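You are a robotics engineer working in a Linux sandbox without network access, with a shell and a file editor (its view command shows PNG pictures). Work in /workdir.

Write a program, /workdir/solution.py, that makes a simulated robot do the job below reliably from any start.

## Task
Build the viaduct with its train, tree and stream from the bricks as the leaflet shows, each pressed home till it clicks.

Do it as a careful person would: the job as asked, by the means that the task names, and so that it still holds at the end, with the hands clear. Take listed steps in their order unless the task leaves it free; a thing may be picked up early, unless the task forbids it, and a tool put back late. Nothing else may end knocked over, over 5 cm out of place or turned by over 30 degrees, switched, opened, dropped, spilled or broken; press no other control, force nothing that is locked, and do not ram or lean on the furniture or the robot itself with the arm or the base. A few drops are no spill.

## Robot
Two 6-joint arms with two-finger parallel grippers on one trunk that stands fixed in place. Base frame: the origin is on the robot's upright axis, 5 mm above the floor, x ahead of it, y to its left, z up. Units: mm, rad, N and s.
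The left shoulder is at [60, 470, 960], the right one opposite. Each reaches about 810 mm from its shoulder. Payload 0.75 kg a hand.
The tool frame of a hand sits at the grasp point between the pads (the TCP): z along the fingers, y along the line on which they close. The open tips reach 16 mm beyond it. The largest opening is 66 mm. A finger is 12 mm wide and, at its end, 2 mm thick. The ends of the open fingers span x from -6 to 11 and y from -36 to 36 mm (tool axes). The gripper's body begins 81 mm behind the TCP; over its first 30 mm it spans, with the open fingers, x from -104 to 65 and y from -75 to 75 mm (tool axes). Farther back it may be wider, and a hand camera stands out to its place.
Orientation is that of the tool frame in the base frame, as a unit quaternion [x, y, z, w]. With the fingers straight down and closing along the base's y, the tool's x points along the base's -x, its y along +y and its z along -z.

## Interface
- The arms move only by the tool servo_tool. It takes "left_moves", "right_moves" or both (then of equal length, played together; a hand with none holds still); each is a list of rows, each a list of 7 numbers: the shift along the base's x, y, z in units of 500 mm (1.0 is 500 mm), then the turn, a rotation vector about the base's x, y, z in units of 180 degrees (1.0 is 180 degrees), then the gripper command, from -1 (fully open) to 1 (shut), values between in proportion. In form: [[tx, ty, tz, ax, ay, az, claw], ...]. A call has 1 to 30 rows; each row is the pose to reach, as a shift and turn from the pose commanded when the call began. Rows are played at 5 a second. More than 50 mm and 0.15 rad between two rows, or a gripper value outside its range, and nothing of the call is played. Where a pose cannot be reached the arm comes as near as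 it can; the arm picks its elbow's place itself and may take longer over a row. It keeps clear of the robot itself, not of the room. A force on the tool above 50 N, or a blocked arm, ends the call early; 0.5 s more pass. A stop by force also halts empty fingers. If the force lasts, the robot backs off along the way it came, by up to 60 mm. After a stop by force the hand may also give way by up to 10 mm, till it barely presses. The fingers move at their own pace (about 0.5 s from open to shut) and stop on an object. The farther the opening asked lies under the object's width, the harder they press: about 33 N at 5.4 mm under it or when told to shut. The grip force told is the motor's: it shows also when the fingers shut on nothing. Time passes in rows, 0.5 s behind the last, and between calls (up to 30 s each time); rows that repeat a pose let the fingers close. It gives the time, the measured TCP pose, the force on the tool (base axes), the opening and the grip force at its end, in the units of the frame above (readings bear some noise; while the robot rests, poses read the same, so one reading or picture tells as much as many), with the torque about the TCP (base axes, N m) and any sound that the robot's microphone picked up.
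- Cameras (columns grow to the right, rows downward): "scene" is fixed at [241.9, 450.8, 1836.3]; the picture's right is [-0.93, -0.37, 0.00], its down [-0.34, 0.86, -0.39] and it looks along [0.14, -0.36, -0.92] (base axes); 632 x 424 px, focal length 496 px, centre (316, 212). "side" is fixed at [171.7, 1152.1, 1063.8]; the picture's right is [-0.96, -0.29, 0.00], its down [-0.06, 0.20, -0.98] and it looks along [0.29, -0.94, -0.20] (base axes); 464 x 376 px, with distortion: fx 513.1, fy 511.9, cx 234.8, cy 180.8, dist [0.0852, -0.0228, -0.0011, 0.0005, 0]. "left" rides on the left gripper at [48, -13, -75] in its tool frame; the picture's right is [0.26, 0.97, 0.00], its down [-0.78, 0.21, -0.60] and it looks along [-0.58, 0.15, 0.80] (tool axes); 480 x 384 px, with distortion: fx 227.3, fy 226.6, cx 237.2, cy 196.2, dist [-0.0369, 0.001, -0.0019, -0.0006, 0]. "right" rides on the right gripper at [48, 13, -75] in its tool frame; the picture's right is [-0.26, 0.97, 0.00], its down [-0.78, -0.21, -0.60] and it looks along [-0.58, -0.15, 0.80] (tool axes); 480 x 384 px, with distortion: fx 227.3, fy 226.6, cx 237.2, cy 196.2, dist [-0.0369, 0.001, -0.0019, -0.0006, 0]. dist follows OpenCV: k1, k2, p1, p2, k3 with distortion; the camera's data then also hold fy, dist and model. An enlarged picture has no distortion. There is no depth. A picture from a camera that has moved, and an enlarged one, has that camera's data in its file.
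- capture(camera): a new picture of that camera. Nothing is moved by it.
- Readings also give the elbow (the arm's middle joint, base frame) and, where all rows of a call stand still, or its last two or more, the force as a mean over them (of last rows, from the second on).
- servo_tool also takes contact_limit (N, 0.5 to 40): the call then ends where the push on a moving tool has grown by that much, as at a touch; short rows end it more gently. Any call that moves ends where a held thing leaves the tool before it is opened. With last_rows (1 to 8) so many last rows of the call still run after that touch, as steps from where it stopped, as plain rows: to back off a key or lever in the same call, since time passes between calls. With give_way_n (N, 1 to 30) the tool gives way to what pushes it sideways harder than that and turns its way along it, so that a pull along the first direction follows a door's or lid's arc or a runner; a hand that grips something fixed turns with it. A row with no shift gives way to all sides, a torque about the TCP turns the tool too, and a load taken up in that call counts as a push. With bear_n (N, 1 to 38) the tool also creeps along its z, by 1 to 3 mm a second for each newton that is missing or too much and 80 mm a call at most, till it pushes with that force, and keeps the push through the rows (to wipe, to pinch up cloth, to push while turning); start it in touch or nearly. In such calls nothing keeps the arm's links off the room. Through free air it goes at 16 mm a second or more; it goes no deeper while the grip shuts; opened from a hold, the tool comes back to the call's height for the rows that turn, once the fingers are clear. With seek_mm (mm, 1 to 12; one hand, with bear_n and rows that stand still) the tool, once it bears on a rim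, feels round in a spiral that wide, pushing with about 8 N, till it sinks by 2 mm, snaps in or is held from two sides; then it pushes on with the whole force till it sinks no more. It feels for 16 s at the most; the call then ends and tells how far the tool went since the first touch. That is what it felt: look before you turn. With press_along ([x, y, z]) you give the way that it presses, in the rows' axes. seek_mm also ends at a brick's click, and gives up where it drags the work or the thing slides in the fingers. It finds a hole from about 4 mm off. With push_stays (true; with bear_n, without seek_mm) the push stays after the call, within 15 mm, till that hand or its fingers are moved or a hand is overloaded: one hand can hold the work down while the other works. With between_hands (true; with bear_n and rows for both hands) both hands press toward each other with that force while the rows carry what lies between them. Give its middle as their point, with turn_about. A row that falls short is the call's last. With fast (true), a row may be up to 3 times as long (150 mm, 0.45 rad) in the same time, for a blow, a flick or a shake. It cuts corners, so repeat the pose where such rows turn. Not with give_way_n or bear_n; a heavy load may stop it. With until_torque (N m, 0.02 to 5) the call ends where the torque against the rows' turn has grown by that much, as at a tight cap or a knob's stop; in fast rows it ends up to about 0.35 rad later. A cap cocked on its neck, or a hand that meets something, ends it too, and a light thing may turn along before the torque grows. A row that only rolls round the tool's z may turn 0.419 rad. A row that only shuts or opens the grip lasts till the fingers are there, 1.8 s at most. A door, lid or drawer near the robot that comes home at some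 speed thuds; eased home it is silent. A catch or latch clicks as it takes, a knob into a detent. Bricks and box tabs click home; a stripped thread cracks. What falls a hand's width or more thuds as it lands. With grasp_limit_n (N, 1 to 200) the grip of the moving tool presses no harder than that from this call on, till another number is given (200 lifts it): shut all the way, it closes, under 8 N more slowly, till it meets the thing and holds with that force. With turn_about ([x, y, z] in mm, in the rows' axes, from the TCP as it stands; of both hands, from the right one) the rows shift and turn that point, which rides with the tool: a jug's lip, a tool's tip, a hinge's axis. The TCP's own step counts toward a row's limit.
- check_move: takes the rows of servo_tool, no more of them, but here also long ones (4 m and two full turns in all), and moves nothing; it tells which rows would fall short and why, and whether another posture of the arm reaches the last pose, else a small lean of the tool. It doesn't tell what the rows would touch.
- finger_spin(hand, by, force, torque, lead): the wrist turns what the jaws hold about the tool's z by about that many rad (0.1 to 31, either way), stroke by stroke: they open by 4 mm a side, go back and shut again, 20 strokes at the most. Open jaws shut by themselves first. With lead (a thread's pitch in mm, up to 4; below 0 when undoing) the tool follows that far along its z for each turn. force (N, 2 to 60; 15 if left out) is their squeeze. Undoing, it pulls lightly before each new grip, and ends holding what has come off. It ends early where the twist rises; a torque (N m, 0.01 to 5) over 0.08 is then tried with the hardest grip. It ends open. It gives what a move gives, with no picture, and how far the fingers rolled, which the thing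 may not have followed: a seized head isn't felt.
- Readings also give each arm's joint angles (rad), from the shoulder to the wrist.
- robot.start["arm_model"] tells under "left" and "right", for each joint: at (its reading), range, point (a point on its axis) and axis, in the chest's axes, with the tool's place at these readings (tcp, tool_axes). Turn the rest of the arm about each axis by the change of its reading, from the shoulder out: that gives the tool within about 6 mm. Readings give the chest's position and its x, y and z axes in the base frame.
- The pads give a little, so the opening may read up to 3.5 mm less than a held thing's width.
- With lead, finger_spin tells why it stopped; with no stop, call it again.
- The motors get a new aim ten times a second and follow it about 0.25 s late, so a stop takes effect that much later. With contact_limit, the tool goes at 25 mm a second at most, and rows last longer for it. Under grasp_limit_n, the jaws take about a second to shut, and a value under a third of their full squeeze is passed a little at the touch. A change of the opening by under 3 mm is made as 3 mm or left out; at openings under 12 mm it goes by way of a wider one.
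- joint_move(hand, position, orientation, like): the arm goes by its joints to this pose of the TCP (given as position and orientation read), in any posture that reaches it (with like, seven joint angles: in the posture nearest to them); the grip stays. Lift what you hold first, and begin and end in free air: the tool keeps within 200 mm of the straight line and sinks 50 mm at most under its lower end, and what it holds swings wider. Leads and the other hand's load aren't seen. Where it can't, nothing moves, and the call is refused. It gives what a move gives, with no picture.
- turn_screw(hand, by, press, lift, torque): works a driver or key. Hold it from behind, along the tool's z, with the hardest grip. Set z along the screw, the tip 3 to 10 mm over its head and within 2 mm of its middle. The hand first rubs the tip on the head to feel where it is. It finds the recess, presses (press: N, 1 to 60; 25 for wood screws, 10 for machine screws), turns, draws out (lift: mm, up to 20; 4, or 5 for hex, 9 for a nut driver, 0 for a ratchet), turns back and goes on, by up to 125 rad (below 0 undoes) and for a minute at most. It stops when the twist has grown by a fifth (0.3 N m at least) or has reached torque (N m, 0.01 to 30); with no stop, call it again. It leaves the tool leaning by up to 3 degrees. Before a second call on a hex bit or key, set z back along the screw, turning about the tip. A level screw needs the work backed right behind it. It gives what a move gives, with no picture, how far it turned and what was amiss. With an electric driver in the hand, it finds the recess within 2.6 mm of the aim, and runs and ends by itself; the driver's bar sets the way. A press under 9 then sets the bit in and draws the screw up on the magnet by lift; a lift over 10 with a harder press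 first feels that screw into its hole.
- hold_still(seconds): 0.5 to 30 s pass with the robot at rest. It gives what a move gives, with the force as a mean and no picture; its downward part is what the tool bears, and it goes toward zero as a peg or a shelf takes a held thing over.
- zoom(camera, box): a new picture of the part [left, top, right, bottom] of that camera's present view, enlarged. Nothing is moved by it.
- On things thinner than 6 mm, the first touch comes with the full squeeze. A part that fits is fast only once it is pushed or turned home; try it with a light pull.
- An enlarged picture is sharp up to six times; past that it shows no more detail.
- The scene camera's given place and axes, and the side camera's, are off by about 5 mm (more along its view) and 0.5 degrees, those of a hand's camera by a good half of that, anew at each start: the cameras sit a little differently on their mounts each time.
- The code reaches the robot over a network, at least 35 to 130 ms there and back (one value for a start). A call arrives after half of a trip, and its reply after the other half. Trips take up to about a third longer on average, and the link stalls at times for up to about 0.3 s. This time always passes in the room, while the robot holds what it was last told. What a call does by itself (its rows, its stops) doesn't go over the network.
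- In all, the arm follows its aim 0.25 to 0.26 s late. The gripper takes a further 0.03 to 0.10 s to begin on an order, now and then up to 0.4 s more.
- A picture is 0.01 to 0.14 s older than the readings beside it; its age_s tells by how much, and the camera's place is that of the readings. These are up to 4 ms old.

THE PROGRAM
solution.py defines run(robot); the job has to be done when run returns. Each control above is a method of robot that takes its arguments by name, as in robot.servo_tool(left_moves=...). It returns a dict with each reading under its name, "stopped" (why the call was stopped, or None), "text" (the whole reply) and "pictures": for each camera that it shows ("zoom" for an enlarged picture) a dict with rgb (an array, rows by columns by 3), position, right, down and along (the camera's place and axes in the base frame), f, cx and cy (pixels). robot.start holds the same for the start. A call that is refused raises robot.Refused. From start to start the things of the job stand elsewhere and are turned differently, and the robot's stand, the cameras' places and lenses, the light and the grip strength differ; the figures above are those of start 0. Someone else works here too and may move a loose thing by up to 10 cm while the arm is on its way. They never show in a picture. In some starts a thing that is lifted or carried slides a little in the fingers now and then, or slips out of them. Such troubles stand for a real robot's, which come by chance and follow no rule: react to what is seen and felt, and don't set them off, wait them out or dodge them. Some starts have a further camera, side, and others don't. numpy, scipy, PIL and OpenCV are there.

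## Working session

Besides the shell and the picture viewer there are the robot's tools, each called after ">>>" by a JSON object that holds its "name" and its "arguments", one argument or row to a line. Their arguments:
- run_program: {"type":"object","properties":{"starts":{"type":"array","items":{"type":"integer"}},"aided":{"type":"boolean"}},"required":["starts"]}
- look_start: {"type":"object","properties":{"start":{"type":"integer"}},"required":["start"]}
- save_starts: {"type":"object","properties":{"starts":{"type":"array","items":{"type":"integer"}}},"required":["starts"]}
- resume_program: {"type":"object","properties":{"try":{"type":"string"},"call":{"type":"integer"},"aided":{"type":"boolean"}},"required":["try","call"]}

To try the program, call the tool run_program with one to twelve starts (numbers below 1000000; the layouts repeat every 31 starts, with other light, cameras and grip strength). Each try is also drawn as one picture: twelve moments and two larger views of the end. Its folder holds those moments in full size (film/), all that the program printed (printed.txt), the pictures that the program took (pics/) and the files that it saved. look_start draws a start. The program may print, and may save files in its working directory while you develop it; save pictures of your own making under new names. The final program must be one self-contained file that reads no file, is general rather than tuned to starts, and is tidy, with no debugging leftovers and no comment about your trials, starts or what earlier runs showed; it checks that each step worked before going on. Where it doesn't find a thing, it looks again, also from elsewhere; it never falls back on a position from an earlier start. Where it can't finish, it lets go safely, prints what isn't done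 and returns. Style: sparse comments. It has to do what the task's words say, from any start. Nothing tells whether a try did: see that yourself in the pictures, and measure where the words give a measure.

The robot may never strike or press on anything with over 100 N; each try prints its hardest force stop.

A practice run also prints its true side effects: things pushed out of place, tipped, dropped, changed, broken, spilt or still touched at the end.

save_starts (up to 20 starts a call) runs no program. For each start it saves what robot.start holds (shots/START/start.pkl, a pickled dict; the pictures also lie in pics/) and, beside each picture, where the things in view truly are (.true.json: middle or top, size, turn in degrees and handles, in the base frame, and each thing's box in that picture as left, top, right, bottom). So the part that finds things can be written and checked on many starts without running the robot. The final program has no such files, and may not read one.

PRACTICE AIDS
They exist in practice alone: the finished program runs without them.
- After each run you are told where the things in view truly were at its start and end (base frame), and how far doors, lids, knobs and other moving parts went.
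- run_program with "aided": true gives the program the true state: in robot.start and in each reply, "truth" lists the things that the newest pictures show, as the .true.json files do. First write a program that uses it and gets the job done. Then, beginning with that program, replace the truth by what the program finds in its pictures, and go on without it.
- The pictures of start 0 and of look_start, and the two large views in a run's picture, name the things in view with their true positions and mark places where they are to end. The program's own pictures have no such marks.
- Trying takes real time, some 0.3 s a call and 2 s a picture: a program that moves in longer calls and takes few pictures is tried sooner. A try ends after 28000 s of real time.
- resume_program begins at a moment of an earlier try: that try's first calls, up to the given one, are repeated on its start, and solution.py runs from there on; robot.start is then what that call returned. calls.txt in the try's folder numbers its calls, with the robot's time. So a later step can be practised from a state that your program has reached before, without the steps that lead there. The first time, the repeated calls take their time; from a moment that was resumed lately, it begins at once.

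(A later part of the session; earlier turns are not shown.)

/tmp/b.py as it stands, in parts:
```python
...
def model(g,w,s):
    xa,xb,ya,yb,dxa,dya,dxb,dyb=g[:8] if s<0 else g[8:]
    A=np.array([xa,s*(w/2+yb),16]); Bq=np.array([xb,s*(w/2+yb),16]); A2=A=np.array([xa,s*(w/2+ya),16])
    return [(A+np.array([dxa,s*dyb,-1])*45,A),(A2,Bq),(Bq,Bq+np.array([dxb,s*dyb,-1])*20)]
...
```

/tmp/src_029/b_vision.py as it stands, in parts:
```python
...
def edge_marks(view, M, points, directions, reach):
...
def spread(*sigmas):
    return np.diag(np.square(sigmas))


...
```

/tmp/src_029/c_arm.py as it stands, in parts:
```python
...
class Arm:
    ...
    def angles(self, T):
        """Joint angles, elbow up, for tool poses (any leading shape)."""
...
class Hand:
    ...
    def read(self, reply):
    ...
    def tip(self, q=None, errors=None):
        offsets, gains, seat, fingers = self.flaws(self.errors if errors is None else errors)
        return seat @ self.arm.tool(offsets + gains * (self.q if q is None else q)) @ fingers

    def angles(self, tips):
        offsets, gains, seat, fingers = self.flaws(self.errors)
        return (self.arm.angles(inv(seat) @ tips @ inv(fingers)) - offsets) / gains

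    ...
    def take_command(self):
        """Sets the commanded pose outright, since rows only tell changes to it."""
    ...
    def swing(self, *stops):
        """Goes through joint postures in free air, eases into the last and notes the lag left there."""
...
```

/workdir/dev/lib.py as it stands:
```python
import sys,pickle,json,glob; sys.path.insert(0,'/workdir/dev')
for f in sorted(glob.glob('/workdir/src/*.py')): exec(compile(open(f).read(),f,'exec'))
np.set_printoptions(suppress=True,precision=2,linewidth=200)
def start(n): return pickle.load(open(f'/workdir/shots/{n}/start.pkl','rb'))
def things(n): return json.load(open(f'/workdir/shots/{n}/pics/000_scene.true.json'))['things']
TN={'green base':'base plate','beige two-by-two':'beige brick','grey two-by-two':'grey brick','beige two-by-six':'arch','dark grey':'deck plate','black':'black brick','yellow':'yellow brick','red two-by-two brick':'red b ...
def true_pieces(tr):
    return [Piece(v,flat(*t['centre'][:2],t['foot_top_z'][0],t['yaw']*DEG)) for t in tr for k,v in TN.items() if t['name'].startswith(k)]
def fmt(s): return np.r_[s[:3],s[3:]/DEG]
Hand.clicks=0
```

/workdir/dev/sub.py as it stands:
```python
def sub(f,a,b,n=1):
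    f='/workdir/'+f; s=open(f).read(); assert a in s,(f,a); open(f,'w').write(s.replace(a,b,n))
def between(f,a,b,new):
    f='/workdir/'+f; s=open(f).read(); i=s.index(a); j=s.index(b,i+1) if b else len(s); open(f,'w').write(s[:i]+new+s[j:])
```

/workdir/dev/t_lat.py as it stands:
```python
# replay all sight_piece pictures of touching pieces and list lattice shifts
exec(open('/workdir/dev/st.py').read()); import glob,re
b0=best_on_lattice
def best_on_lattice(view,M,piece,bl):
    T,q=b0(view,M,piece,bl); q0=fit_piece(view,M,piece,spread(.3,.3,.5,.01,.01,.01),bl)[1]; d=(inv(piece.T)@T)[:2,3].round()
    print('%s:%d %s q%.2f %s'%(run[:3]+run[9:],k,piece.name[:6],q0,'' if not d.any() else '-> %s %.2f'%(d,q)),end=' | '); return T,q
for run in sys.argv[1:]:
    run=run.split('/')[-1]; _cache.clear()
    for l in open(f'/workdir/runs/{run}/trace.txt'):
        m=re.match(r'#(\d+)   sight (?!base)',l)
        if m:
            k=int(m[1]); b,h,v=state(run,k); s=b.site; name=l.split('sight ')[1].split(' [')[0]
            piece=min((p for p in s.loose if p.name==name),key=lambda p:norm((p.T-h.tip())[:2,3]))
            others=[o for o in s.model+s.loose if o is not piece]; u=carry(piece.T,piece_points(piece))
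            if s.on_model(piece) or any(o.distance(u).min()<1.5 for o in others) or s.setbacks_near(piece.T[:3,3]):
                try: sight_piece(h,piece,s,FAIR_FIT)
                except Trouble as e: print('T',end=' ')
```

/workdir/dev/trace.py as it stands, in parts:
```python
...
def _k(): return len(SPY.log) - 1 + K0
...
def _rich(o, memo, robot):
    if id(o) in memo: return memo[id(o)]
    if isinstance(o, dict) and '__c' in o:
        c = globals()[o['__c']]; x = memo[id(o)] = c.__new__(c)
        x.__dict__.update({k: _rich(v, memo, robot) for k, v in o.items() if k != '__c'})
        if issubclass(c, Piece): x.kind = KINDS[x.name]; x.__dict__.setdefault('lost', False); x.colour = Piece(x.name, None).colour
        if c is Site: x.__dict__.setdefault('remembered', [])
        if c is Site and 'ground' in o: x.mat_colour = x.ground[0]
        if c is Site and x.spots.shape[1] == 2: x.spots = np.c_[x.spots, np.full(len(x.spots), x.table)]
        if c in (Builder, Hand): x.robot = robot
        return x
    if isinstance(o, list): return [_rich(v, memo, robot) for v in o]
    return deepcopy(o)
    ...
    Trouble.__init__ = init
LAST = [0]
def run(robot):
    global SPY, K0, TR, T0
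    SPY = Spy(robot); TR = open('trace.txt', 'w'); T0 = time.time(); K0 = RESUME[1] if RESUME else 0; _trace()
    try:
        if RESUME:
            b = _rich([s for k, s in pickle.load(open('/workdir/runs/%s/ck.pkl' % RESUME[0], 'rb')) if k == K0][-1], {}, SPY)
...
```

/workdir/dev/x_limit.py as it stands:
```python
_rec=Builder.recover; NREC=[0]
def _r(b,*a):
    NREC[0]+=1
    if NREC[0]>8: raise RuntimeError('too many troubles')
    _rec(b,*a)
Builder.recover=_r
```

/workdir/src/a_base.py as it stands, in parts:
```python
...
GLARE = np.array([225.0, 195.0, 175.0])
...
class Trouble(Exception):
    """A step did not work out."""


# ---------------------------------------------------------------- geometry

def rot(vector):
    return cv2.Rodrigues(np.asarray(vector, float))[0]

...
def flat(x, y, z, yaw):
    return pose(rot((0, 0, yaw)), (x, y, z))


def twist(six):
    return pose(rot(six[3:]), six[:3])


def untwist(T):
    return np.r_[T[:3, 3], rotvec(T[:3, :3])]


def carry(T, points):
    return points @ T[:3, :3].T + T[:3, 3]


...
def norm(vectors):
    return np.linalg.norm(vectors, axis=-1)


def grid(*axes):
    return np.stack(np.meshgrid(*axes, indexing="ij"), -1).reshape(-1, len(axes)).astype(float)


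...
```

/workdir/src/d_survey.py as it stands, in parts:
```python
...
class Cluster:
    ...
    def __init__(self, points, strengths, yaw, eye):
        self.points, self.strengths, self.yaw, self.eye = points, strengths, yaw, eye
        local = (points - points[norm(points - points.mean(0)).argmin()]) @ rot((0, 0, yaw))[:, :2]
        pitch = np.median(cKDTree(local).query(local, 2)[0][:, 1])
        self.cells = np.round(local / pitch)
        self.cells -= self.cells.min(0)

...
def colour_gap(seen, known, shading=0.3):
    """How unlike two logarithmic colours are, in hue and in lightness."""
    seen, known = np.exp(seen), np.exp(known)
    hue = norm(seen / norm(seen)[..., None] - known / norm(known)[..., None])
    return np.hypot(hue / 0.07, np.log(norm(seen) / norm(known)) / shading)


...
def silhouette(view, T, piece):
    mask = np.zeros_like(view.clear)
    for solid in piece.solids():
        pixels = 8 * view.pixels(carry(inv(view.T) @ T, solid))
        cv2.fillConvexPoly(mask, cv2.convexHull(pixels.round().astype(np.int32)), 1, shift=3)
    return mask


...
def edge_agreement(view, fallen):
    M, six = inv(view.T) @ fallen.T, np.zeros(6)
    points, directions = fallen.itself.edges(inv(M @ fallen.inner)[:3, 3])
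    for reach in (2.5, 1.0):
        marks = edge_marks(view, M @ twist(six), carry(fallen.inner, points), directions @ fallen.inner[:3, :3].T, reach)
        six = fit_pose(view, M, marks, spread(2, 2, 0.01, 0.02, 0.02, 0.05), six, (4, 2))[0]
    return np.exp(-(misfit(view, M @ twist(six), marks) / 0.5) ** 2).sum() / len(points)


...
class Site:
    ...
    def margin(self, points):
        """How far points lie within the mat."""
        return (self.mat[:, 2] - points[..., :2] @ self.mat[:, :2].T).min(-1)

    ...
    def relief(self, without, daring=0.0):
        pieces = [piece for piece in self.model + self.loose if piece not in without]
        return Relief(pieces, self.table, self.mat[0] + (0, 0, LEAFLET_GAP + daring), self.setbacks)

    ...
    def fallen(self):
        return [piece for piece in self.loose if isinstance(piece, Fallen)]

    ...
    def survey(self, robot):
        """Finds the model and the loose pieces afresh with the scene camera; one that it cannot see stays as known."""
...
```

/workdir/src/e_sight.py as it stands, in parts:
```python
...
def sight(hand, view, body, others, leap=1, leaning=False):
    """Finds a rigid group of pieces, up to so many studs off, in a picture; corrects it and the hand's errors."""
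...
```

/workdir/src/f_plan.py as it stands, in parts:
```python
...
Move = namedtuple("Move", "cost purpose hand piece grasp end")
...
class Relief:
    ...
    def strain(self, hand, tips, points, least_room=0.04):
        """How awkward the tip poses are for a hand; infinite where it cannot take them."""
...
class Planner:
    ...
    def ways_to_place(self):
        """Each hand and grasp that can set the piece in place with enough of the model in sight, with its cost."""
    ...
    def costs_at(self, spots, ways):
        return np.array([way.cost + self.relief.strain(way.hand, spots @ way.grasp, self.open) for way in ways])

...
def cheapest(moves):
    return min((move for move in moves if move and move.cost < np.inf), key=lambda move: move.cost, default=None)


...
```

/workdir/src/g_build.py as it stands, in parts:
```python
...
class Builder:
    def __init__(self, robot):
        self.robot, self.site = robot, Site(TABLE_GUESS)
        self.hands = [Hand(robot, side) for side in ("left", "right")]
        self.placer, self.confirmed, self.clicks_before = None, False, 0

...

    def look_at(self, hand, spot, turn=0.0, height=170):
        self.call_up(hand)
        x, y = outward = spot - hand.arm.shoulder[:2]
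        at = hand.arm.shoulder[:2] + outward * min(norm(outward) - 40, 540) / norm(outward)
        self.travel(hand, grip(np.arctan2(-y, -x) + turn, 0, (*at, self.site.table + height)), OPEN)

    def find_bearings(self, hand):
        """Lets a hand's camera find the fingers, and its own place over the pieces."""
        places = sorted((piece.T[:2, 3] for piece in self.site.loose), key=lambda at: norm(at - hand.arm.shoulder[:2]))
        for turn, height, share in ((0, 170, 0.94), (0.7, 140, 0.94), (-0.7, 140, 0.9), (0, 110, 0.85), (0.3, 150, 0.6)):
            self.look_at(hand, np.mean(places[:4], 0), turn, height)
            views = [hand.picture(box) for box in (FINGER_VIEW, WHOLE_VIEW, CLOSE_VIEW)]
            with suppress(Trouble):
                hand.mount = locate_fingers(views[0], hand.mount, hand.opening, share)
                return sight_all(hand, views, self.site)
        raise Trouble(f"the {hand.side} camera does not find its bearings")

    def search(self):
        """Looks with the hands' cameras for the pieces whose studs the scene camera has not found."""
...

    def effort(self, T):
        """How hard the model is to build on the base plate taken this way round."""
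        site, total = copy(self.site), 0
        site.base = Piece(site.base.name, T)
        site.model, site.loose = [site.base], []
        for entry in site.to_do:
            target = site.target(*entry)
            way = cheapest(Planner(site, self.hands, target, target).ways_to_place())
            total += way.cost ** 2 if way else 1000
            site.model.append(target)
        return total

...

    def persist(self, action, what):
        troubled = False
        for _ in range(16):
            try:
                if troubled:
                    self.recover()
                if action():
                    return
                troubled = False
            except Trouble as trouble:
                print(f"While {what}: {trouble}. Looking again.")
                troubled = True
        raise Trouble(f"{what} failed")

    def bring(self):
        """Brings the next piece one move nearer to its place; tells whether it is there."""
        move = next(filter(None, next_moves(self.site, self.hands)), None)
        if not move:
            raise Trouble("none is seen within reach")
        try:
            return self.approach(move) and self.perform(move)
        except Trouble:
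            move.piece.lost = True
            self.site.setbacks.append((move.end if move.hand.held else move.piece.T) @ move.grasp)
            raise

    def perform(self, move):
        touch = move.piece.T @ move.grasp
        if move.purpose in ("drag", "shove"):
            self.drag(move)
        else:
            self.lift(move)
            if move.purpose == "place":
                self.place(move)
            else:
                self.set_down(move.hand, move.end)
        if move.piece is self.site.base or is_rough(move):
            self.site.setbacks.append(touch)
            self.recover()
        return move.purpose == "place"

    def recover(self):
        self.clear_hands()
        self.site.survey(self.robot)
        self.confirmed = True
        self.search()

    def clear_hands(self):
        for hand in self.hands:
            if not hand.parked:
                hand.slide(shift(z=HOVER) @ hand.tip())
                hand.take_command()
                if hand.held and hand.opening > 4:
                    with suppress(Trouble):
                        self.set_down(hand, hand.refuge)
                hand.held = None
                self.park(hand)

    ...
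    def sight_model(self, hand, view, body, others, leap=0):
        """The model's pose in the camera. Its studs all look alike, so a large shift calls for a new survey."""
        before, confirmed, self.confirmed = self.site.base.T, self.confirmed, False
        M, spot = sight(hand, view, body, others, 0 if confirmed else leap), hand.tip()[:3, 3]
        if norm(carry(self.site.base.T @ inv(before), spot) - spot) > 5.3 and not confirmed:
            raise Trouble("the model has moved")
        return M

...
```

```bash
cd /workdir && cat src/b_vision.py src/c_arm.py
```

```text
# ---------------------------------------------------------------- pictures

class View:
    """One undistorted picture with its camera."""

    def __init__(self, picture):
        self.rgb = picture["rgb"]
        self.K = np.array([[picture["f"], 0, picture["cx"] - 0.5],
                           [0, picture.get("fy", picture["f"]), picture["cy"] - 0.5], [0, 0, 1]])
        if "dist" in picture:
            self.rgb = cv2.undistort(self.rgb, self.K, np.array(picture["dist"], float))
        axes = np.c_[picture["right"], picture["down"], picture["along"]]
        self.T = pose(Rotation.from_matrix(axes).as_matrix(), picture["position"])
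        self.log = np.log(self.rgb.astype(np.float32) + 15)
        self.size = np.array(self.rgb.shape[1::-1])
        self.clear = np.ones(self.rgb.shape[:2], np.float32)

    def pixels(self, points):
        return points[..., :2] / np.maximum(points[..., 2:], 1) * np.diag(self.K)[:2] + self.K[:2, 2]

    def on_plane(self, M, pixels, z):
        """Where pixels lie at height z of a frame whose pose in the camera is M."""
        C = inv(M)
        rays = np.c_[pixels, np.ones(len(pixels))] @ (C[:3, :3] @ inv(self.K)).T
        return C[:3, 3] + rays * (z - C[2, 3]) / np.minimum(rays[:, 2:], -1e-3)

    def box(self, middle, zoom):
        """The part of the picture round a pixel that is enlarged so many times."""
        size = self.size / zoom
        corner = np.clip(middle - size / 2, 0, self.size - size)
        return [int(round(edge)) for edge in np.r_[corner, corner + size]]

    def scale(self, point):
        """Pixels to a millimetre at a point of the room."""
        return self.K[0, 0] / carry(inv(self.T), point)[2]

    def shows(self, points):
        return (sample(self.clear, self.pixels(points)) > 0.99) & (points[..., 2] > 20)

    def from_above(self, image, M, z, low, high, step):
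        H = self.K @ M[:3] @ np.array([[step, 0, low[0]], [0, step, low[1]], [0, 0, z], [0, 0, 1]])
        size = tuple(int(n) for n in (np.array(high) - low) / step)
        return cv2.warpPerspective(image, H, size, flags=cv2.INTER_LINEAR | cv2.WARP_INVERSE_MAP,
                                   borderMode=cv2.BORDER_REPLICATE)

    def rings(self, M, z, low, high, step=1 / 3, least=0.55):
        """Tops of studs at height z within a rectangle of the frame M: places and strengths."""
        tops = ring_score(self.from_above(self.log, M, z, low, high, step), step)
        # A stud's foot makes a second ring, nearer to the point under the camera.
        eye = inv(M)[:3, 3]
        part = STUD / (eye[2] - z + STUD)
        feet = cv2.warpAffine(tops, np.c_[np.eye(2) * (1 - part), (eye[:2] - low) / step * part], tops.shape[::-1],
                              flags=cv2.INTER_CUBIC | cv2.WARP_INVERSE_MAP)
        score = tops + 0.35 * feet
        highest = cv2.dilate(score, np.ones((int(10 / step) | 1,) * 2, np.uint8))
        j, i = np.array(np.nonzero(((score >= highest) & (score > least))[1:-1, 1:-1])) + 1
        x = i + vertex(score[j, i - 1], score[j, i], score[j, i + 1])
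        y = j + vertex(score[j - 1, i], score[j, i], score[j + 1, i])
        points = np.c_[x * step + low[0], y * step + low[1], np.full(len(x), z)]
        whole = self.shows(carry(M, rims(points))).all(1)
        return points[whole], score[j, i][whole]

    def edge_near(self, pixels, normals, reach):
        """For each pixel, how far along its normal the best edge lies, and how strong it is."""
        offsets = np.arange(-reach - 1, reach + 1.1, 0.5)
        line = pixels[:, None] + offsets[:, None] * normals[:, None]
        sideways = normals[:, None, ::-1] * (1, -1)
        profile = sum(sample(self.log, line + k * sideways) for k in (-2, -1, 0, 1, 2)) / 5
        strength = norm(profile[:, 3:] - profile[:, :-3])
        offsets = (offsets[3:] + offsets[:-3]) / 2
        inner = strength[:, 1:-1]
        peak = (inner >= strength[:, :-2]) & (inner >= strength[:, 2:])
        best = (peak * inner * np.exp(-(offsets[1:-1] / reach) ** 2)).argmax(1)
        rows = np.arange(len(best))
        fine = vertex(*(strength[rows, best + k] for k in range(3)))
        return offsets[best + 1] + 0.5 * np.clip(fine, -1, 1), (peak * inner)[rows, best]


def sample(image, pixels):
    at = np.asarray(pixels, np.float32).reshape(-1, 2)
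    parts = [cv2.remap(image, at[None, k:k + 30000], None, cv2.INTER_LINEAR)[0]
             for k in range(0, len(at), 30000)]
    values = np.concatenate(parts) if parts else np.zeros(0)
    return values.reshape(np.shape(pixels)[:-1] + image.shape[2:])


def vertex(before, at, after):
    return (after - before) / (2 * (2 * at - before - after) + 1e-9)


def rims(studs):
    return studs[:, None] + STUD_RADII[0] * np.array([[1, 0, 0], [-1, 0, 0], [0, 1, 0], [0, -1, 0]])


def ring_score(image, step):
    """How well the edges round each pixel run along the two circles of a stud's top."""
    image = cv2.GaussianBlur(image, (0, 0), 0.7)
    gx = cv2.Sobel(image, cv2.CV_32F, 1, 0, scale=1 / (8 * step))
    gy = cv2.Sobel(image, cv2.CV_32F, 0, 1, scale=1 / (8 * step))
    xx, yy, xy = (cv2.transform(a * b, np.ones((1, 3))) for a, b in ((gx, gx), (gy, gy), (gx, gy)))
    size = np.sqrt(xx + yy + 1e-6)
    scale = size * (size / 2 + cv2.GaussianBlur(size, (0, 0), 2 / step) / 2 + 0.02)
    y, x = np.mgrid[-int(6 / step):int(6 / step) + 1, -int(6 / step):int(6 / step) + 1] * step
    weight = sum(np.exp(-0.5 * ((np.hypot(x, y) - r) / 0.3) ** 2) / r for r in STUD_RADII)
    kernel = weight / weight.sum() * np.exp(2j * np.arctan2(y, x))
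    return (cv2.filter2D((xx - yy) / scale, -1, kernel.real.copy())
            + cv2.filter2D(2 * xy / scale, -1, kernel.imag.copy()))


def normals_of(view, M, points, directions):
    pixels = view.pixels(carry(M, points))
    ahead = view.pixels(carry(M, points + 0.1 * directions)) - pixels
    return pixels, ahead[:, ::-1] * (-1, 1) / (norm(ahead)[:, None] + 1e-12)


def stud_marks(studs, pixels, sigma=0.08):
    """Marks are rows of: point of the model, pixel, normal, spread in mm."""
    each = np.ones(len(studs))
    return np.vstack([np.c_[studs, pixels, np.outer(each, normal), each * sigma] for normal in np.eye(2)])


def edge_marks(view, M, points, directions, reach):
    if not len(points):
        return np.zeros((0, 8))
    pixels, normals = normals_of(view, M, points, directions)
    per_mm = view.K[0, 0] / np.median(carry(M, points)[:, 2])
    offsets, strength = view.edge_near(pixels, normals, max(2.0, round(reach * per_mm)))
    marks = np.c_[points, pixels + offsets[:, None] * normals, normals, np.full(len(points), 0.2)]
    return marks[strength > 0.03]


def misfit(view, M, marks):
    """By how many mm each mark misses."""
    seen = carry(M, marks[:, :3])
    return ((view.pixels(seen) - marks[:, 3:5]) * marks[:, 5:7]).sum(1) * seen[:, 2] / view.K[0, 0]


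def fit_pose(view, M, marks, prior, start=None, widths=(20, 8, 4, 2.5, 2.5, 2.5)):
    """The twist that brings a model at M onto its marks, given its prior covariance; and its covariance."""
    six = np.zeros(6) if start is None else start.copy()
    known = inv(prior)
    for width in widths:
        miss = misfit(view, M @ twist(six), marks)
        J = np.array([misfit(view, M @ twist(six + d), marks) - miss for d in np.eye(6) * 1e-4]).T * 1e4
        weight = 1 / (marks[:, 7] ** 2 + (miss / width) ** 2)
        covariance = inv(known + J.T * weight @ J)
        six -= covariance @ (known @ six + J.T @ (weight * miss))
    return six, covariance


def spread(*sigmas):
    return np.diag(np.square(sigmas))


def finger_outline(opening):
    """Points and directions of the fingers' outline in the tip frame, the fingers to their left."""
    lines = []
    for side in (-1, 1):
        y = opening / 2
        corners = np.array([[9.65, y + 13.38, -25], [4.95, y + 1.43, 0], [4.95, y - 0.15, 0],
                            [-4.95, y - 0.15, 0], [-11.97, y + 1.79, -20]]) * (1, side, 1)
        for a, b in ((0, 1), (2, 3), (3, 4)):
            points, directions = along(corners[a], corners[b], norm(corners[a] - corners[b]) / 12)
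            lines.append((points, directions * side))
    return tuple(np.vstack(part) for part in zip(*lines))


def locate_fingers(view, mount, opening, share):
    """The camera's true pose in the tip frame, from the outline of the fingers, of which this share must fit."""
    points, directions = finger_outline(opening)
    M, best = inv(mount), np.zeros(3)
    grey = view.rgb.max(2).astype(np.float32) ** 0.5
    for step, count in ((2.0, 9), (0.6, 4)):
        normals = normals_of(view, M @ shift(*best), points, directions)[1] * 2 * step
        blurred = cv2.GaussianBlur(grey, (0, 0), 1.5 * step)
        shifts = best + grid(*[np.arange(-count, count + 1) * step] * 3)
        pixels = view.pixels(carry(M, points + shifts[:, None]))
        contrast = sample(blurred, pixels + normals) - sample(blurred, pixels - normals)
        best = shifts[np.minimum(contrast, 4).mean(1).argmax()]
    six = np.r_[best, 0, 0, 0]
    for reach in (1.2, 0.6):
        marks = edge_marks(view, M @ twist(six), points, directions, reach)
        six = fit_pose(view, M, marks, spread(6, 6, 6, 0.002, 0.002, 0.002), six, (4, 2, 1, 0.5))[0]
    M = M @ twist(six)
    if np.sum(np.abs(misfit(view, M, marks)) < 0.25) < share * len(points):
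        raise Trouble("the fingers do not stand out")
    return inv(M)


def mask_fingers(view, mount, opening):
    for side in (-1, 1):
        corners = [(sign * (5.5 + widening * back), side * (opening / 2 + out + leaning * back), -back)
                   for back in (-0.5, 62) for sign in (-1, 1)
                   for out, leaning, widening in ((-0.5, 0.09, 0.36 if sign < 0 else 0.2), (2, 0.55, 0.2))]
        pixels = view.pixels(carry(inv(mount), np.array(corners)))
        cv2.fillConvexPoly(view.clear, cv2.convexHull(pixels.round().astype(np.int32)), 0)


# ---------------------------------------------------------------- arms

class Arm:
    """The kinematics of one arm, as its motors read."""

    def __init__(self, model, chest):
        self.at = np.array(model["at"])[JOINTS]
        self.limits = np.array(model["range"])[JOINTS]
        self.points = carry(chest, np.array(model["point"])[JOINTS])
        axes = np.array(model["axis"])[JOINTS] @ chest[:3, :3].T
        self.axes = axes / norm(axes)[:, None]
        self.home = chest @ pose(Rotation.from_matrix(np.transpose(model["tool_axes"])).as_matrix(), model["tcp"])
        self.shoulder, elbow, wrist = self.points[[1, 2, 4]]
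        self.links = norm(np.array([elbow - self.shoulder, wrist - elbow, self.home[:3, 3] - wrist]))
        self.signs = np.sign([self.axes[0, 2], 1, 1, self.axes[3] @ (wrist - elbow), 1,
                              self.axes[5] @ self.home[:3, 2]])
        self.zero = np.zeros(6)
        self.zero = self.at - self.angles(self.home)

    def frames(self, q):
        T, frames = np.eye(4), []
        for axis, point, turn in zip(self.axes, self.points, q - self.at):
            R = rot(axis * turn)
            T = T @ pose(R, point - R @ point)
            frames.append(T)
        return frames

    def tool(self, q):
        return self.frames(q)[-1] @ self.home

    def jacobian(self, q, point):
        frames = self.frames(q)
        axes = np.array([T[:3, :3] @ axis for T, axis in zip(frames, self.axes)])
        points = np.array([carry(T, p) for T, p in zip(frames, self.points)])
        return np.r_[np.cross(axes, point - points).T, axes.T]

    def angles(self, T):
        """Joint angles, elbow up, for tool poses (any leading shape)."""
        upper, fore, hand = self.links
        x, y, z = np.moveaxis(T[..., :3, 3] - hand * T[..., :3, 2] - self.shoulder, -1, 0)
        swing, far = np.arctan2(y, x), np.sqrt(x * x + y * y + z * z)
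        bend = np.arccos(np.clip((far ** 2 - upper ** 2 - fore ** 2) / (2 * upper * fore), -1, np.cos(0.27)))
        lean = np.arctan2(np.hypot(x, y), z) - np.arctan2(fore * np.sin(bend), upper + fore * np.cos(bend))
        c, s, cf, sf = (f(a)[..., None] for a in (swing, lean + bend) for f in (np.cos, np.sin))
        outward, across = c * T[..., 0, :3] + s * T[..., 1, :3], c * T[..., 1, :3] - s * T[..., 0, :3]
        under, ahead = cf * outward - sf * T[..., 2, :3], sf * outward + cf * T[..., 2, :3]
        wrist = (np.arctan2(across[..., 2], under[..., 2]), np.arccos(np.clip(ahead[..., 2], -1, 1)),
                 np.arctan2(ahead[..., 1], -ahead[..., 0]))
        return np.stack((swing, lean, bend) + wrist, -1) * self.signs + self.zero

    def room(self, q):
        """The angle left to the nearest joint limit, straight elbow or straight wrist."""
        to_limits = np.minimum(q - self.limits[:, 0], self.limits[:, 1] - q).min(-1)
        return np.minimum(to_limits, np.minimum((q[..., 2] - self.zero[2] - 0.3) / 2.5, q[..., 4] - 0.2))


class Hand:
    """Moves one hand, and learns from its camera where the fingers truly are."""

    # Unknown errors: offsets and gains of the joints, the arm's seat, the tool, and a rest that changes with posture.
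    SIGMAS = np.r_[0.015, 0.015, 0.02, 0.04, 0.04, 0.04, [0.005] * 6,
                   9, 9, 15, 0.01, 0.01, 0.01, 1, 1, 1, 0.005, 0.005, 0.005, 1, 1, 1, 0.004, 0.004, 0.004]

    def __init__(self, robot, side):
        self.robot, self.side, self.clicks = robot, side, 0
        start = robot.start
        self.arm = Arm(start["arm_model"][side], pose(np.eye(3), start["chest position"]))
        self.errors, self.doubt = np.zeros(len(self.SIGMAS)), spread(*self.SIGMAS)
        self.read(start)
        self.lens = View(start["pictures"][side])
        self.mount = inv(self.tip()) @ self.lens.T
        self.lens.clear = cv2.rectangle(0 * self.lens.clear, CLOSE_VIEW[:2], CLOSE_VIEW[2:], 1, cv2.FILLED)
        mask_fingers(self.lens, self.mount, 2 * PITCH)
        self.command, self.asked, self.last_look = self.q, OPEN, self.q
        self.friction = np.c_[[0.0015, 0.012, 0.007, 0.004, 0.004, 0.002], np.full(6, 0.01), np.zeros(6)]
        self.friction_doubt = np.tile(spread(0.003, 0.012, 0.003), (6, 1, 1))
        self.sense, self.trim = np.zeros(6), np.zeros(6)
        outward = np.sign(self.arm.shoulder[1])
        self.berth = grip(outward * np.pi / 2, 0, (50, outward * 250, 1010))
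        self.held = self.hold = self.holds = self.refuge = None
        self.parked = False

    def read(self, reply):
        self.reply = reply
        q = np.array(reply[self.side + "_joint angles"])[JOINTS]
        p = self.arm.tool(q)[:3, 3]
        J = self.arm.jacobian(q, p)[:3]
        self.q = q + J.T @ np.linalg.solve(J @ J.T + 100 ** 2 * np.eye(3), reply[self.side + "_position"] - p)
        self.opening = reply[self.side + "_gripper_width"]
        self.force = np.array(reply[self.side + "_contact_force"])
        self.listen(reply)

    def listen(self, reply):
        heard = str(reply.get("heard"))
        self.clicks += heard.count("click") - heard.count("pop")

    def flaws(self, errors):
        offsets, gains, seat, tool, rest = errors.reshape(5, 6)
        seat = shift(*self.arm.shoulder) @ twist(seat) @ shift(*-self.arm.shoulder)
        return offsets - gains * self.arm.at, 1 + gains, seat, shift(*TIP_IN_TOOL) @ twist(tool + rest)

    def tip(self, q=None, errors=None):
        offsets, gains, seat, fingers = self.flaws(self.errors if errors is None else errors)
        return seat @ self.arm.tool(offsets + gains * (self.q if q is None else q)) @ fingers

    def angles(self, tips):
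        offsets, gains, seat, fingers = self.flaws(self.errors)
        return (self.arm.angles(inv(seat) @ tips @ inv(fingers)) - offsets) / gains

    def send(self, commands):
        """Plays joint commands as rows."""
        rows, start = [], self.arm.tool(self.command)
        commands = np.clip(commands, *(self.arm.limits + (0.004, -0.004)).T)
        for q in commands:
            T = self.arm.tool(q)
            turn = rotvec(T[:3, :3] @ start[:3, :3].T)
            rows.append(np.r_[(T - start)[:3, 3] / 500, turn / np.pi, 1 - 2 * self.asked / OPEN].tolist())
        try:
            self.read(self.robot.servo_tool(**{self.side + "_moves": rows}))
        except self.robot.Refused as refusal:
            raise Trouble(str(refusal)) from refusal
        self.command, self.parked = commands[-1], False
        if self.reply["stopped"]:
            self.command = self.q
            raise Trouble(self.reply["stopped"])
        if "out of reach" in self.reply["text"]:
            raise Trouble("the arm fell short")

    def take_command(self):
        """Sets the commanded pose outright, since rows only tell changes to it."""
        q = self.angles(shift(z=15) @ self.tip())
        T = self.arm.tool(q)
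        try:
            self.read(self.robot.joint_move(hand=self.side, position=T[:3, 3].tolist(),
                                            orientation=Rotation.from_matrix(T[:3, :3]).as_quat().tolist(),
                                            like=np.insert(q, 2, 0).tolist()))
            self.command = q
        except self.robot.Refused:
            pass

    def loads(self, q):
        """What holds each joint back: friction against its last motion, weight, and a steady rest."""
        return np.c_[self.sense, self.arm.jacobian(q, self.arm.tool(q)[:3, 3])[2] / 400, np.ones(6)]

    def follow(self, before, path):
        """Leads each joint along the path by as much as it is held back."""
        commands = []
        for q in path:
            self.sense = np.clip(self.sense + (q - before) / 0.002, -1, 1)
            commands.append(q + self.trim + (self.loads(q) * self.friction).sum(1))
            before = q
        commands = self.divided([self.command] + commands)
        for k in range(0, len(commands), 30):
            self.send(commands[k:k + 30])

    def divided(self, stops, stride=49, turn=0.148):
        path = []
        for start, end in zip(stops, stops[1:]):
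            poses = [self.arm.tool(start + (end - start) * t) for t in np.linspace(0, 1, 5)]
            steps = np.array([untwist(inv(a) @ b) for a, b in zip(poses, poses[1:])])
            count = int(4 * max(norm(steps[:, :3]).max() / stride, norm(steps[:, 3:]).max() / turn)) + 1
            path += [start + (end - start) * (k + 1) / count for k in range(count)]
        return path

    def swing(self, *stops):
        """Goes through joint postures in free air, eases into the last and notes the lag left there."""
        path = [self.q] + self.divided((self.q,) + stops, 42, 0.135)
        last = path[-1] - path[-2]
        self.trim = np.zeros(6)
        self.follow(self.q, path[1:-1] + [path[-1] - part * last for part in (0.35, 0.08, 0)])
        loads = self.loads(self.q)
        surprise = self.command - self.q - (loads * self.friction).sum(1)
        pull = np.einsum("jab,jb->ja", self.friction_doubt, loads)
        gain = pull / ((pull * loads).sum(1, keepdims=True) + 0.004 ** 2)
        self.friction += gain * np.clip(surprise, -0.03, 0.03)[:, None]
        self.friction_doubt += spread(0.0001, 0.0005, 0.0002) - gain[:, :, None] * pull[:, None]

    def line(self, start, end):
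        """Joint postures on the straight way from one tip pose to another."""
        count = int(np.ceil(norm((end - start)[:3, 3]) / 40))
        return [self.angles(shift(*(start - end)[:3, 3] * k / count) @ end) for k in range(count)][::-1]

    def slide(self, end):
        self.swing(*self.line(self.tip(), end))

    def nearest(self, tip):
        """Joint angles for a pose close by, with the wrist making up for a small lag of the first joint."""
        step = self.angles(tip) - self.angles(self.tip())
        lag = step[0] if abs(step[0]) < 0.005 else 0
        J = self.arm.jacobian(self.q, carry(tip, np.array([0, 0, 6]))) * np.c_[[1, 1, 1, 10, 10, 60]]
        return self.q + step + lag * np.r_[-1, np.linalg.pinv(J[:, 1:]) @ J[:, 0]]

    def dab(self, tip):
        """Lifts the hand clear and lets it down to a pose: sticky joints cannot make a small step."""
        straight_up = shift(z=max((tip - self.tip())[2, 3] + 10, 4)) @ self.tip()
        self.follow(self.q, [self.nearest(T) for T in [straight_up] + [shift(z=z) @ tip for z in (10.5, 6, 2.5, 0)]])

    def correct(self, tip):
        self.trim = np.clip(self.trim + 0.5 * (self.nearest(tip) - self.q), -0.025, 0.025)

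    def reach(self, tip, leeway):
        self.slide(tip)
        for _ in range(6):
            miss = (self.tip() - tip)[:3, 3]
            if abs(miss[2]) < leeway and norm(miss[:2]) < 2.5:
                break
            self.correct(tip)
            self.dab(tip)

    def give(self):
        """The lead of the joints that presses the tip straight down with one newton."""
        return -self.arm.jacobian(self.q, (self.arm.tool(self.q) @ shift(*TIP_IN_TOOL))[:3, 3])[2] / STIFFNESS

    def press(self, force):
        """Presses down, then eases off until the hand bears only its own weight."""
        self.sense = np.zeros(6)
        slack, push = self.q + (self.loads(self.q) * self.friction).sum(1), force * self.give()
        self.send(self.divided([self.command + push * part for part in (0, 0.4, 0.8, 1, 1, 0.3)] + [slack]))

    def open_to(self, opening):
        self.asked = opening
        self.send([self.command])

    def note_hold(self, hold):
        """Keeps a steady value of the hold: a piece may slide and pitch in the pads, but springs back sideways."""
        self.holds.append(hold)
        changes = np.array([untwist(each @ inv(self.holds[0])) for each in self.holds[1:]])
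        steady = np.where((1, 0, 1, 0, 1, self.held.kind.shape == "round"),
                          np.median(changes[-3:], 0), np.median(changes[:3], 0))
        self.hold = twist(steady) @ self.holds[0]

    def picture(self, box):
        reply = self.robot.zoom(camera=self.side, box=box)
        self.listen(reply)
        view = View(reply["pictures"]["zoom"])
        view.T = self.camera()
        mask_fingers(view, self.mount, self.opening)
        return view

    def camera(self, errors=None):
        return self.tip(errors=errors) @ self.mount

    def expect(self, T):
        """The pose in the camera of a frame T, and how it changes with the arm's errors."""
        fade = np.exp(-norm((self.q - self.last_look) * (1, 1, 1, 0.5, 0.5, 0.2)) / 2)
        keep = np.r_[np.ones(24), np.full(6, fade)]
        self.errors, self.last_look = self.errors * keep, self.q
        self.doubt = self.doubt * np.outer(keep, keep) + spread(*self.SIGMAS) * (1 - keep ** 2)
        M = inv(self.camera()) @ T
        nudges = np.diag(self.SIGMAS) * 0.01
        H = np.array([untwist(inv(M) @ inv(self.camera(self.errors + d)) @ T) for d in nudges]).T
        return M, H / np.diag(nudges)

    def learn(self, H, prior, six, covariance):
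        gain = self.doubt @ H.T @ inv(prior)
        self.errors = self.errors + gain @ six
        self.doubt = self.doubt - gain @ (prior - covariance) @ gain.T


def grip(heading, lean, at=(0, 0, 0)):
    """The tip's pose with the camera toward the heading and the wrist leaning that way."""
    return pose(rot((0, 0, heading)) @ rot((0, lean, 0)) @ np.diag([1.0, -1, -1]), at)
```

```bash
cd /workdir && sed -i 's/                try: sight_piece(h,piece,s,FAIR_FIT)/                h.picture=lambda box: v\n                try: sight_piece(h,piece,s,FAIR_FIT)/' dev/t_lat.py && python3 dev/t_lat.py runs/032_* runs/029_* 2>&1 | tail -20
```

```text
032111:263 deck p q0.57 -> [16.  0.] 0.71 | 032111:512 black  q0.81  | 032111:514 black  q0.73  | 032111:540 black  q0.74  | 032111:588 black  q0.81  | 032111:614 black  q0.79  | 032111:640 black  q0.71  | 032111:666 black  q0.77  | 032111:692 black  q0.84  | 032111:718 black  q0.86  | 032111:744 black  q0.71  | 032111:770 black  q0.80  | 032111:796 black  q0.81  | 032111:823 black  q0.78  | 032111:849 black  q0.76  | 032111:875 black  q0.85  | 032111:901 black  q0.75  | 032111:927 black  q0.78  | 032113:392 deck p q0.61  | T 032113:475 deck p q1.00  | 032113:596 red br q0.86  | T 032116:369 deck p q0.86  | 032116:501 red br q0.74  | 032116:608 white  q0.79  | 032116:726 brown  q0.53  | T 032116:843 brown  q0.60  | 032131:155 grey b q0.96  | T 032131:180 grey b q0.96  | 032131:734 white  q0.45 -> [16.  0.] 0.46 | T 032132:243 deck p q0.96  | 032132:410 white  q1.03  | 032132:412 white  q1.00  | 032133:140 beige  q1.03  | 032133:277 arch q0.99  | 032133:381 deck p q1.00  | 032134:260 grey b q1.04  | 032134:379 deck p q0.86  | 032134:381 deck p q0.94  | T 032134:800 brown  q0.67  | 029110:153 grey b q1.09  | 029110:312 deck p q0.59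  | T 029110:544 black  q0.81  | 029110:673 blue p q0.58  | T 029112:100 beige  q0.97  | 029112:467 deck p q0.57  | T 029112:695 red sl q0.64  | 029112:817 blue p q0.58  | T 029113:226 grey b q0.40  | T 029113:229 grey b q0.61  | 029113:231 grey b q0.48 -> [16.  0.] 0.49 | T 029113:233 grey b q0.51 -> [  0. -16.] 0.51 | T 029113:235 grey b q0.57  | T 029113:237 grey b q0.57  | T 029113:239 grey b q0.52  | T 029113:241 grey b q0.55  | T 029113:243 grey b q0.58  | 029113:245 grey b q0.53  | T 029113:247 grey b q0.59  | 029113:249 grey b q0.61  | 029113:251 grey b q0.65  | 029113:253 grey b q0.59  | 029113:281 grey b q1.08  | T 029113:307 grey b q1.07  | 029113:333 grey b q1.09  | T 029114:142 beige  q1.07  | 029114:144 beige  q0.99  | 029114:565 deck p q0.84  | 029115:245 arch q0.41  | T 029115:285 arch q0.47  | T 029115:325 arch q0.43  | T 029115:415 arch q0.60  | T 029115:455 arch q0.59  | T 029115:475 arch q0.62  | T 029115:535 arch q0.57  | T 029115:575 arch q0.58  | T 029115:595 arch q0.58  | T 029115:615 arch q0.55  | T 029115:635 arch q0.57  | T 029115:655 arch q0.61  | T 029115:695 arch q0.62  | T 029117:186 grey b q1.01  | 029117:300 arch q0.88  | 029117:302 arch q0.74 -> [16. -0.] 0.76 | 029117:429 yellow q0.97  | 029117:588 white  q0.99  | 
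```

```bash
cd /workdir && awk 'length>120 {print FILENAME":"FNR": "length": "$0}' src/*.py; cat src/*.py > /tmp/all.py; python3 -m pyflakes /tmp/all.py 2>&1 | head; python3 - <<'E'
import re,ast,collections
s=open('/tmp/all.py').read(); t=ast.parse(s)
words=collections.Counter(re.findall(r'\w+',s))
for n in ast.walk(t):
    if isinstance(n,(ast.FunctionDef,ast.ClassDef)) and words[n.name]<2: print('unused def',n.name)
    if isinstance(n,ast.Attribute) and isinstance(n.ctx,ast.Store) and not any(isinstance(m,ast.Attribute) and m.attr==n.attr and isinstance(m.ctx,ast.Load) for m in ast.walk(t)): print('unused attr',n.attr)
    if isinstance(n,ast.FunctionDef):
        loads={m.id for m in ast.walk(n) if isinstance(m,ast.Name) and isinstance(m.ctx,ast.Load)}
        for m in ast.walk(n):
            if isinstance(m,ast.Name) and isinstance(m.ctx,ast.Store) and m.id not in loads and m.id!='_': print('unused local',n.name,m.id)
        for a in n.args.args:
            if a.arg not in loads and a.arg!='self': print('unused arg',n.name,a.arg)
for n in t.body:
    if isinstance(n,ast.Assign):
        for m in ast.walk(n.targets[0]):
            if isinstance(m,ast.Name) and words[m.id]<2: print('unused const',m.id)
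E
```

```text
src/d_survey.py:92: 127:     return (colour_gap(seen, np.log(np.exp(2.2 * known) + np.outer(glare, GLARE ** 2.2)) / 2.2, 0.18) + 2 * glare ** 0.3).min()
src/d_survey.py:148: 121:         marks = edge_marks(view, M @ twist(six), carry(fallen.inner, points), directions @ fallen.inner[:3, :3].T, reach)
src/d_survey.py:291: 121:         """The lowest and the highest level that a piece may rest on, if its middle at a height is seen at this point."""
src/d_survey.py:329: 121:         on_mat, on_base = self.margin(places).reshape(view.clear.shape) > 0, silhouette(view, self.base.T, self.base) > 0
src/d_survey.py:330: 121:         known = np.max([silhouette(view, piece.T, piece) for piece in self.loose + self.model[1:]] + [0 * view.clear], 0)
src/e_sight.py:61: 123:         offset = max(options, key=score) if leap else min(options, key=lambda T: norm(carry(T, expected) - expected).sum())
src/e_sight.py:63: 123:         prior = H @ hand.doubt @ H.T + spread(1.5, 1.5, 0.1, 0.001, 0.001, 0.03) + leaning * spread(4, 4, 6, 0.2, 0.2, 0.1)
src/f_plan.py:8: 124:     fingers = [grid((-5.5 - 0.36 * back, 0, 5.5 + 0.2 * back), np.array([-1, 1]) * (opening / 2 + 2 + 0.48 * back), [-back])
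src/f_plan.py:98: 123:         moves = [way._replace(cost=way.cost + self.relief.strain(way.hand, (self.piece.T @ way.grasp)[None], self.open)[0])
src/f_plan.py:140: 121:         """Rolls of a fallen piece about the line between the fingers: grasps, change of pose, and rolls still needed."""
src/f_plan.py:167: 122:             later += [Move(20 * left, "relay", hand, self.piece, options[len(options) // 2], None) for hand in self.hands]
src/g_build.py:30: 121:         for turn, height, share in ((0, 170, 0.94), (0.7, 140, 0.94), (-0.7, 140, 0.9), (0, 110, 0.85), (0.3, 150, 0.6)):
python3.13: No module named pyflakes
unused attr yaw
```

```bash
cd /workdir && rm -rf /tmp/src_032 && cp -r src /tmp/src_032 && python3 - <<'E'
exec(open('/workdir/dev/sub.py').read())
d='src/d_survey.py'
sub(d,'''    return (colour_gap(seen, np.log(np.exp(2.2 * known) + np.outer(glare, GLARE ** 2.2)) / 2.2, 0.18) + 2 * glare ** 0.3).min()
''','''    shining = np.log(np.exp(2.2 * known) + np.outer(glare, GLARE ** 2.2)) / 2.2
    return (colour_gap(seen, shining, 0.18) + 2 * glare ** 0.3).min()
''')
sub(d,'''    for reach in (2.5, 1.0):
        marks = edge_marks(view, M @ twist(six), carry(fallen.inner, points), directions @ fallen.inner[:3, :3].T, reach)
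''','''    points, directions = carry(fallen.inner, points), directions @ fallen.inner[:3, :3].T
    for reach in (2.5, 1.0):
        marks = edge_marks(view, M @ twist(six), points, directions, reach)
''')
sub(d,'''"""The lowest and the highest level that a piece may rest on, if its middle at a height is seen at this point."""''',
 '''"""The lowest and highest level that a piece may rest on, if its middle at a height is seen at this point."""''')
sub(d,'''        on_mat, on_base = self.margin(places).reshape(view.clear.shape) > 0, silhouette(view, self.base.T, self.base) > 0
        known = np.max([silhouette(view, piece.T, piece) for piece in self.loose + self.model[1:]] + [0 * view.clear], 0)
''','''        on_mat = self.margin(places).reshape(view.clear.shape) > 0
        on_base = silhouette(view, self.base.T, self.base) > 0
        known = sum((silhouette(view, piece.T, piece) for piece in self.loose + self.model[1:]), 0 * view.clear)
''')
sub(d,'self.points, self.strengths, self.yaw, self.eye = points, strengths, yaw, eye','self.points, self.strengths, self.eye = points, strengths, eye')
e='src/e_sight.py'
sub(e,'''        offset = max(options, key=score) if leap else min(options, key=lambda T: norm(carry(T, expected) - expected).sum())
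        six = untwist(offset)
        prior = H @ hand.doubt @ H.T + spread(1.5, 1.5, 0.1, 0.001, 0.001, 0.03) + leaning * spread(4, 4, 6, 0.2, 0.2, 0.1)
''','''        offset = max(options, key=score if leap else lambda T: -norm(carry(T, expected) - expected).sum())
        six, prior = untwist(offset), H @ hand.doubt @ H.T + spread(1.5, 1.5, 0.1, 0.001, 0.001, 0.03)
        if leaning:
            prior += spread(4, 4, 6, 0.2, 0.2, 0.1)
''')
f='src/f_plan.py'
sub(f,'''    fingers = [grid((-5.5 - 0.36 * back, 0, 5.5 + 0.2 * back), np.array([-1, 1]) * (opening / 2 + 2 + 0.48 * back), [-back])
''','''    sides = np.array([-1, 1])
    fingers = [grid((-5.5 - 0.36 * back, 0, 5.5 + 0.2 * back), sides * (opening / 2 + 2 + 0.48 * back), [-back])
''')
sub(f,'''        moves = [way._replace(cost=way.cost + self.relief.strain(way.hand, (self.piece.T @ way.grasp)[None], self.open)[0])
                 for way in self.ways_to_place()]
        return cheapest(moves)
''','''        ways = list(self.ways_to_place())
        costs = self.costs_at(self.piece.T[None], ways).ravel()
        return cheapest(way._replace(cost=cost) for way, cost in zip(ways, costs))
''')
sub(f,'"""Rolls of a fallen piece about the line between the fingers: grasps, change of pose, and rolls still needed."""','"""Rolls of a fallen piece about the line between the fingers: grasps, change of pose and rolls left."""')
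sub(f,'''            later += [Move(20 * left, "relay", hand, self.piece, options[len(options) // 2], None) for hand in self.hands]
''','''            middling = options[len(options) // 2]
            later += [Move(20 * left, "relay", hand, self.piece, middling, None) for hand in self.hands]
''')
g='src/g_build.py'
between(g,'''        self.placer, self.confirmed''','''    def look_at(''','''        self.uncalibrated = list(self.hands)
        self.placer, self.clicks_before = None, 0
        self.survey_due, self.just_surveyed = True, False

    def prepare(self):
        for hand in self.hands:
            hand.take_command()
            hand.swing(hand.angles(hand.berth))
            hand.parked = True
        self.persist(self.choose_front, "looking over the table")

    def take_stock(self):
        self.clear_hands()
        self.site.survey(self.robot)
        self.just_surveyed = not self.uncalibrated
        while self.uncalibrated:
            self.find_bearings(self.uncalibrated[-1])
            self.uncalibrated.pop()
        self.search()
        self.survey_due = False

''')
sub(g,'''        for turn, height, share in ((0, 170, 0.94), (0.7, 140, 0.94), (-0.7, 140, 0.9), (0, 110, 0.85), (0.3, 150, 0.6)):
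''','''        outlooks = (0, 170, 0.94), (0.7, 140, 0.94), (-0.7, 140, 0.9), (0, 110, 0.85), (0.3, 150, 0.6)
        for turn, height, share in outlooks:
''')
sub(g,'''    def effort(self, T):''','''    def choose_front(self):
        base = self.site.base
        base.T = min((base.T @ flat(0, 0, 0, turn) for turn in (0, np.pi)), key=self.effort)
        return True

    def effort(self, T):''')
between(g,'''    def persist(''','''    def bring(''','''    def persist(self, action, what):
        """Repeats an action until it tells that it is done, with a new survey after any trouble."""
        for _ in range(16):
            try:
                if self.survey_due:
                    self.take_stock()
                if action():
                    return
            except MISHAPS as trouble:
                print(f"While {what}: {trouble}. Looking again.")
                self.survey_due = True
        raise Trouble(f"{what} failed")

''')
sub(g,'''            self.site.setbacks.append(touch)
            self.recover()
''','''            self.site.setbacks.append(touch)
            self.survey_due = True
''')
between(g,'    def recover(','    def clear_hands(','')
sub(g,'''        before, confirmed, self.confirmed = self.site.base.T, self.confirmed, False
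        M, spot = sight(hand, view, body, others, 0 if confirmed else leap), hand.tip()[:3, 3]
        if norm(carry(self.site.base.T @ inv(before), spot) - spot) > 5.3 and not confirmed:
''','''        before, trusted, self.just_surveyed = self.site.base.T, self.just_surveyed, False
        M, spot = sight(hand, view, body, others, 0 if trusted else leap), hand.tip()[:3, 3]
        if norm(carry(self.site.base.T @ inv(before), spot) - spot) > 5.3 and not trusted:
''')
sub(g,'''        with suppress(Trouble):
            builder.clear_hands()''','''        with suppress(*MISHAPS):
            builder.clear_hands()''')
sub('src/a_base.py','''    """A step did not work out."""

''','''    """A step did not work out."""


# A picture with too little in it can also end in a fit that has no solution.
MISHAPS = (Trouble, ValueError, IndexError, cv2.error)

''')
E
grep -n "recover\|confirmed" src/*.py dev/trace.py dev/x_*.py dev/mock.py; awk 'length>120 {print FILENAME":"FNR}' src/*.py; sed -n '80,200p' dev/trace.py
```

```text
dev/x_limit.py:1:_rec=Builder.recover; NREC=[0]
dev/x_limit.py:6:Builder.recover=_r
    except Exception: _say(traceback.format_exc()); print('EXC', traceback.format_exc()[-200:])
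    finally: _say('END real=%.0f' % (time.time() - T0)); SPY.save(); pickle.dump(CK, open('ck.pkl', 'wb')); pickle.dump((K0, PK), open('pk.pkl', 'wb'))
```

```bash
cd /workdir && python3 - <<'E'
exec(open('/workdir/dev/sub.py').read())
g='src/g_build.py'
sub(g,'''        except Trouble:
            move.piece.lost''','''        except MISHAPS:
            move.piece.lost''')
sub(g,'''        except Trouble:
            # A piece that may''','''        except MISHAPS:
            # A piece that may''')
sub('dev/x_limit.py','Builder.recover','Builder.take_stock',9); sub('dev/x_limit.py','>8','>14')
sub('dev/trace.py','LAST = [0]','''LAST = [0]
import sys as _sys, builtins as _b
def print(*a, **k):
    e = _sys.exc_info()[1]
    if e is not None and not isinstance(e, Trouble) and 'file' not in k: _b.print('#%d' % _k(), traceback.format_exc(), file=TR, flush=True)
    _b.print(*a, **k)''')
sub('dev/trace.py',"        if c is Site: x.__dict__.setdefault('remembered', [])\n","        if c is Site: x.__dict__.setdefault('remembered', [])\n        if c is Builder and 'confirmed' in o: x.just_surveyed, x.survey_due, x.uncalibrated = x.confirmed, False, []\n")
E
cat dev/mock.py | head -5; time python3 dev/mock.py 3 9 2>&1 | tail -12 | cut -c1-200; ./mk.sh
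```

```text
# runs solution.py on a kinematic stand-in without vision: python3 dev/mock.py START...
import sys,os,json,pickle
exec(open('/workdir/dev/lib.py').read()); exec(compile(open('/workdir/solution.py').read(),'/workdir/solution.py','exec'))
os.makedirs('/tmp/mock',exist_ok=True); os.chdir('/tmp/mock')
class Mock:
3 sim time 700
While setting the yellow brick in place: something is in the way. Looking again.
9 sim time 604
built
real	0m31.435s
user	0m29.899s
sys	0m1.762s
```

```bash
cd /workdir && python3 dev/mock.py 3 9 2>&1 | tail -12 | cut -c1-200
```

```text
3 sim time 681
9 sim time 556
```

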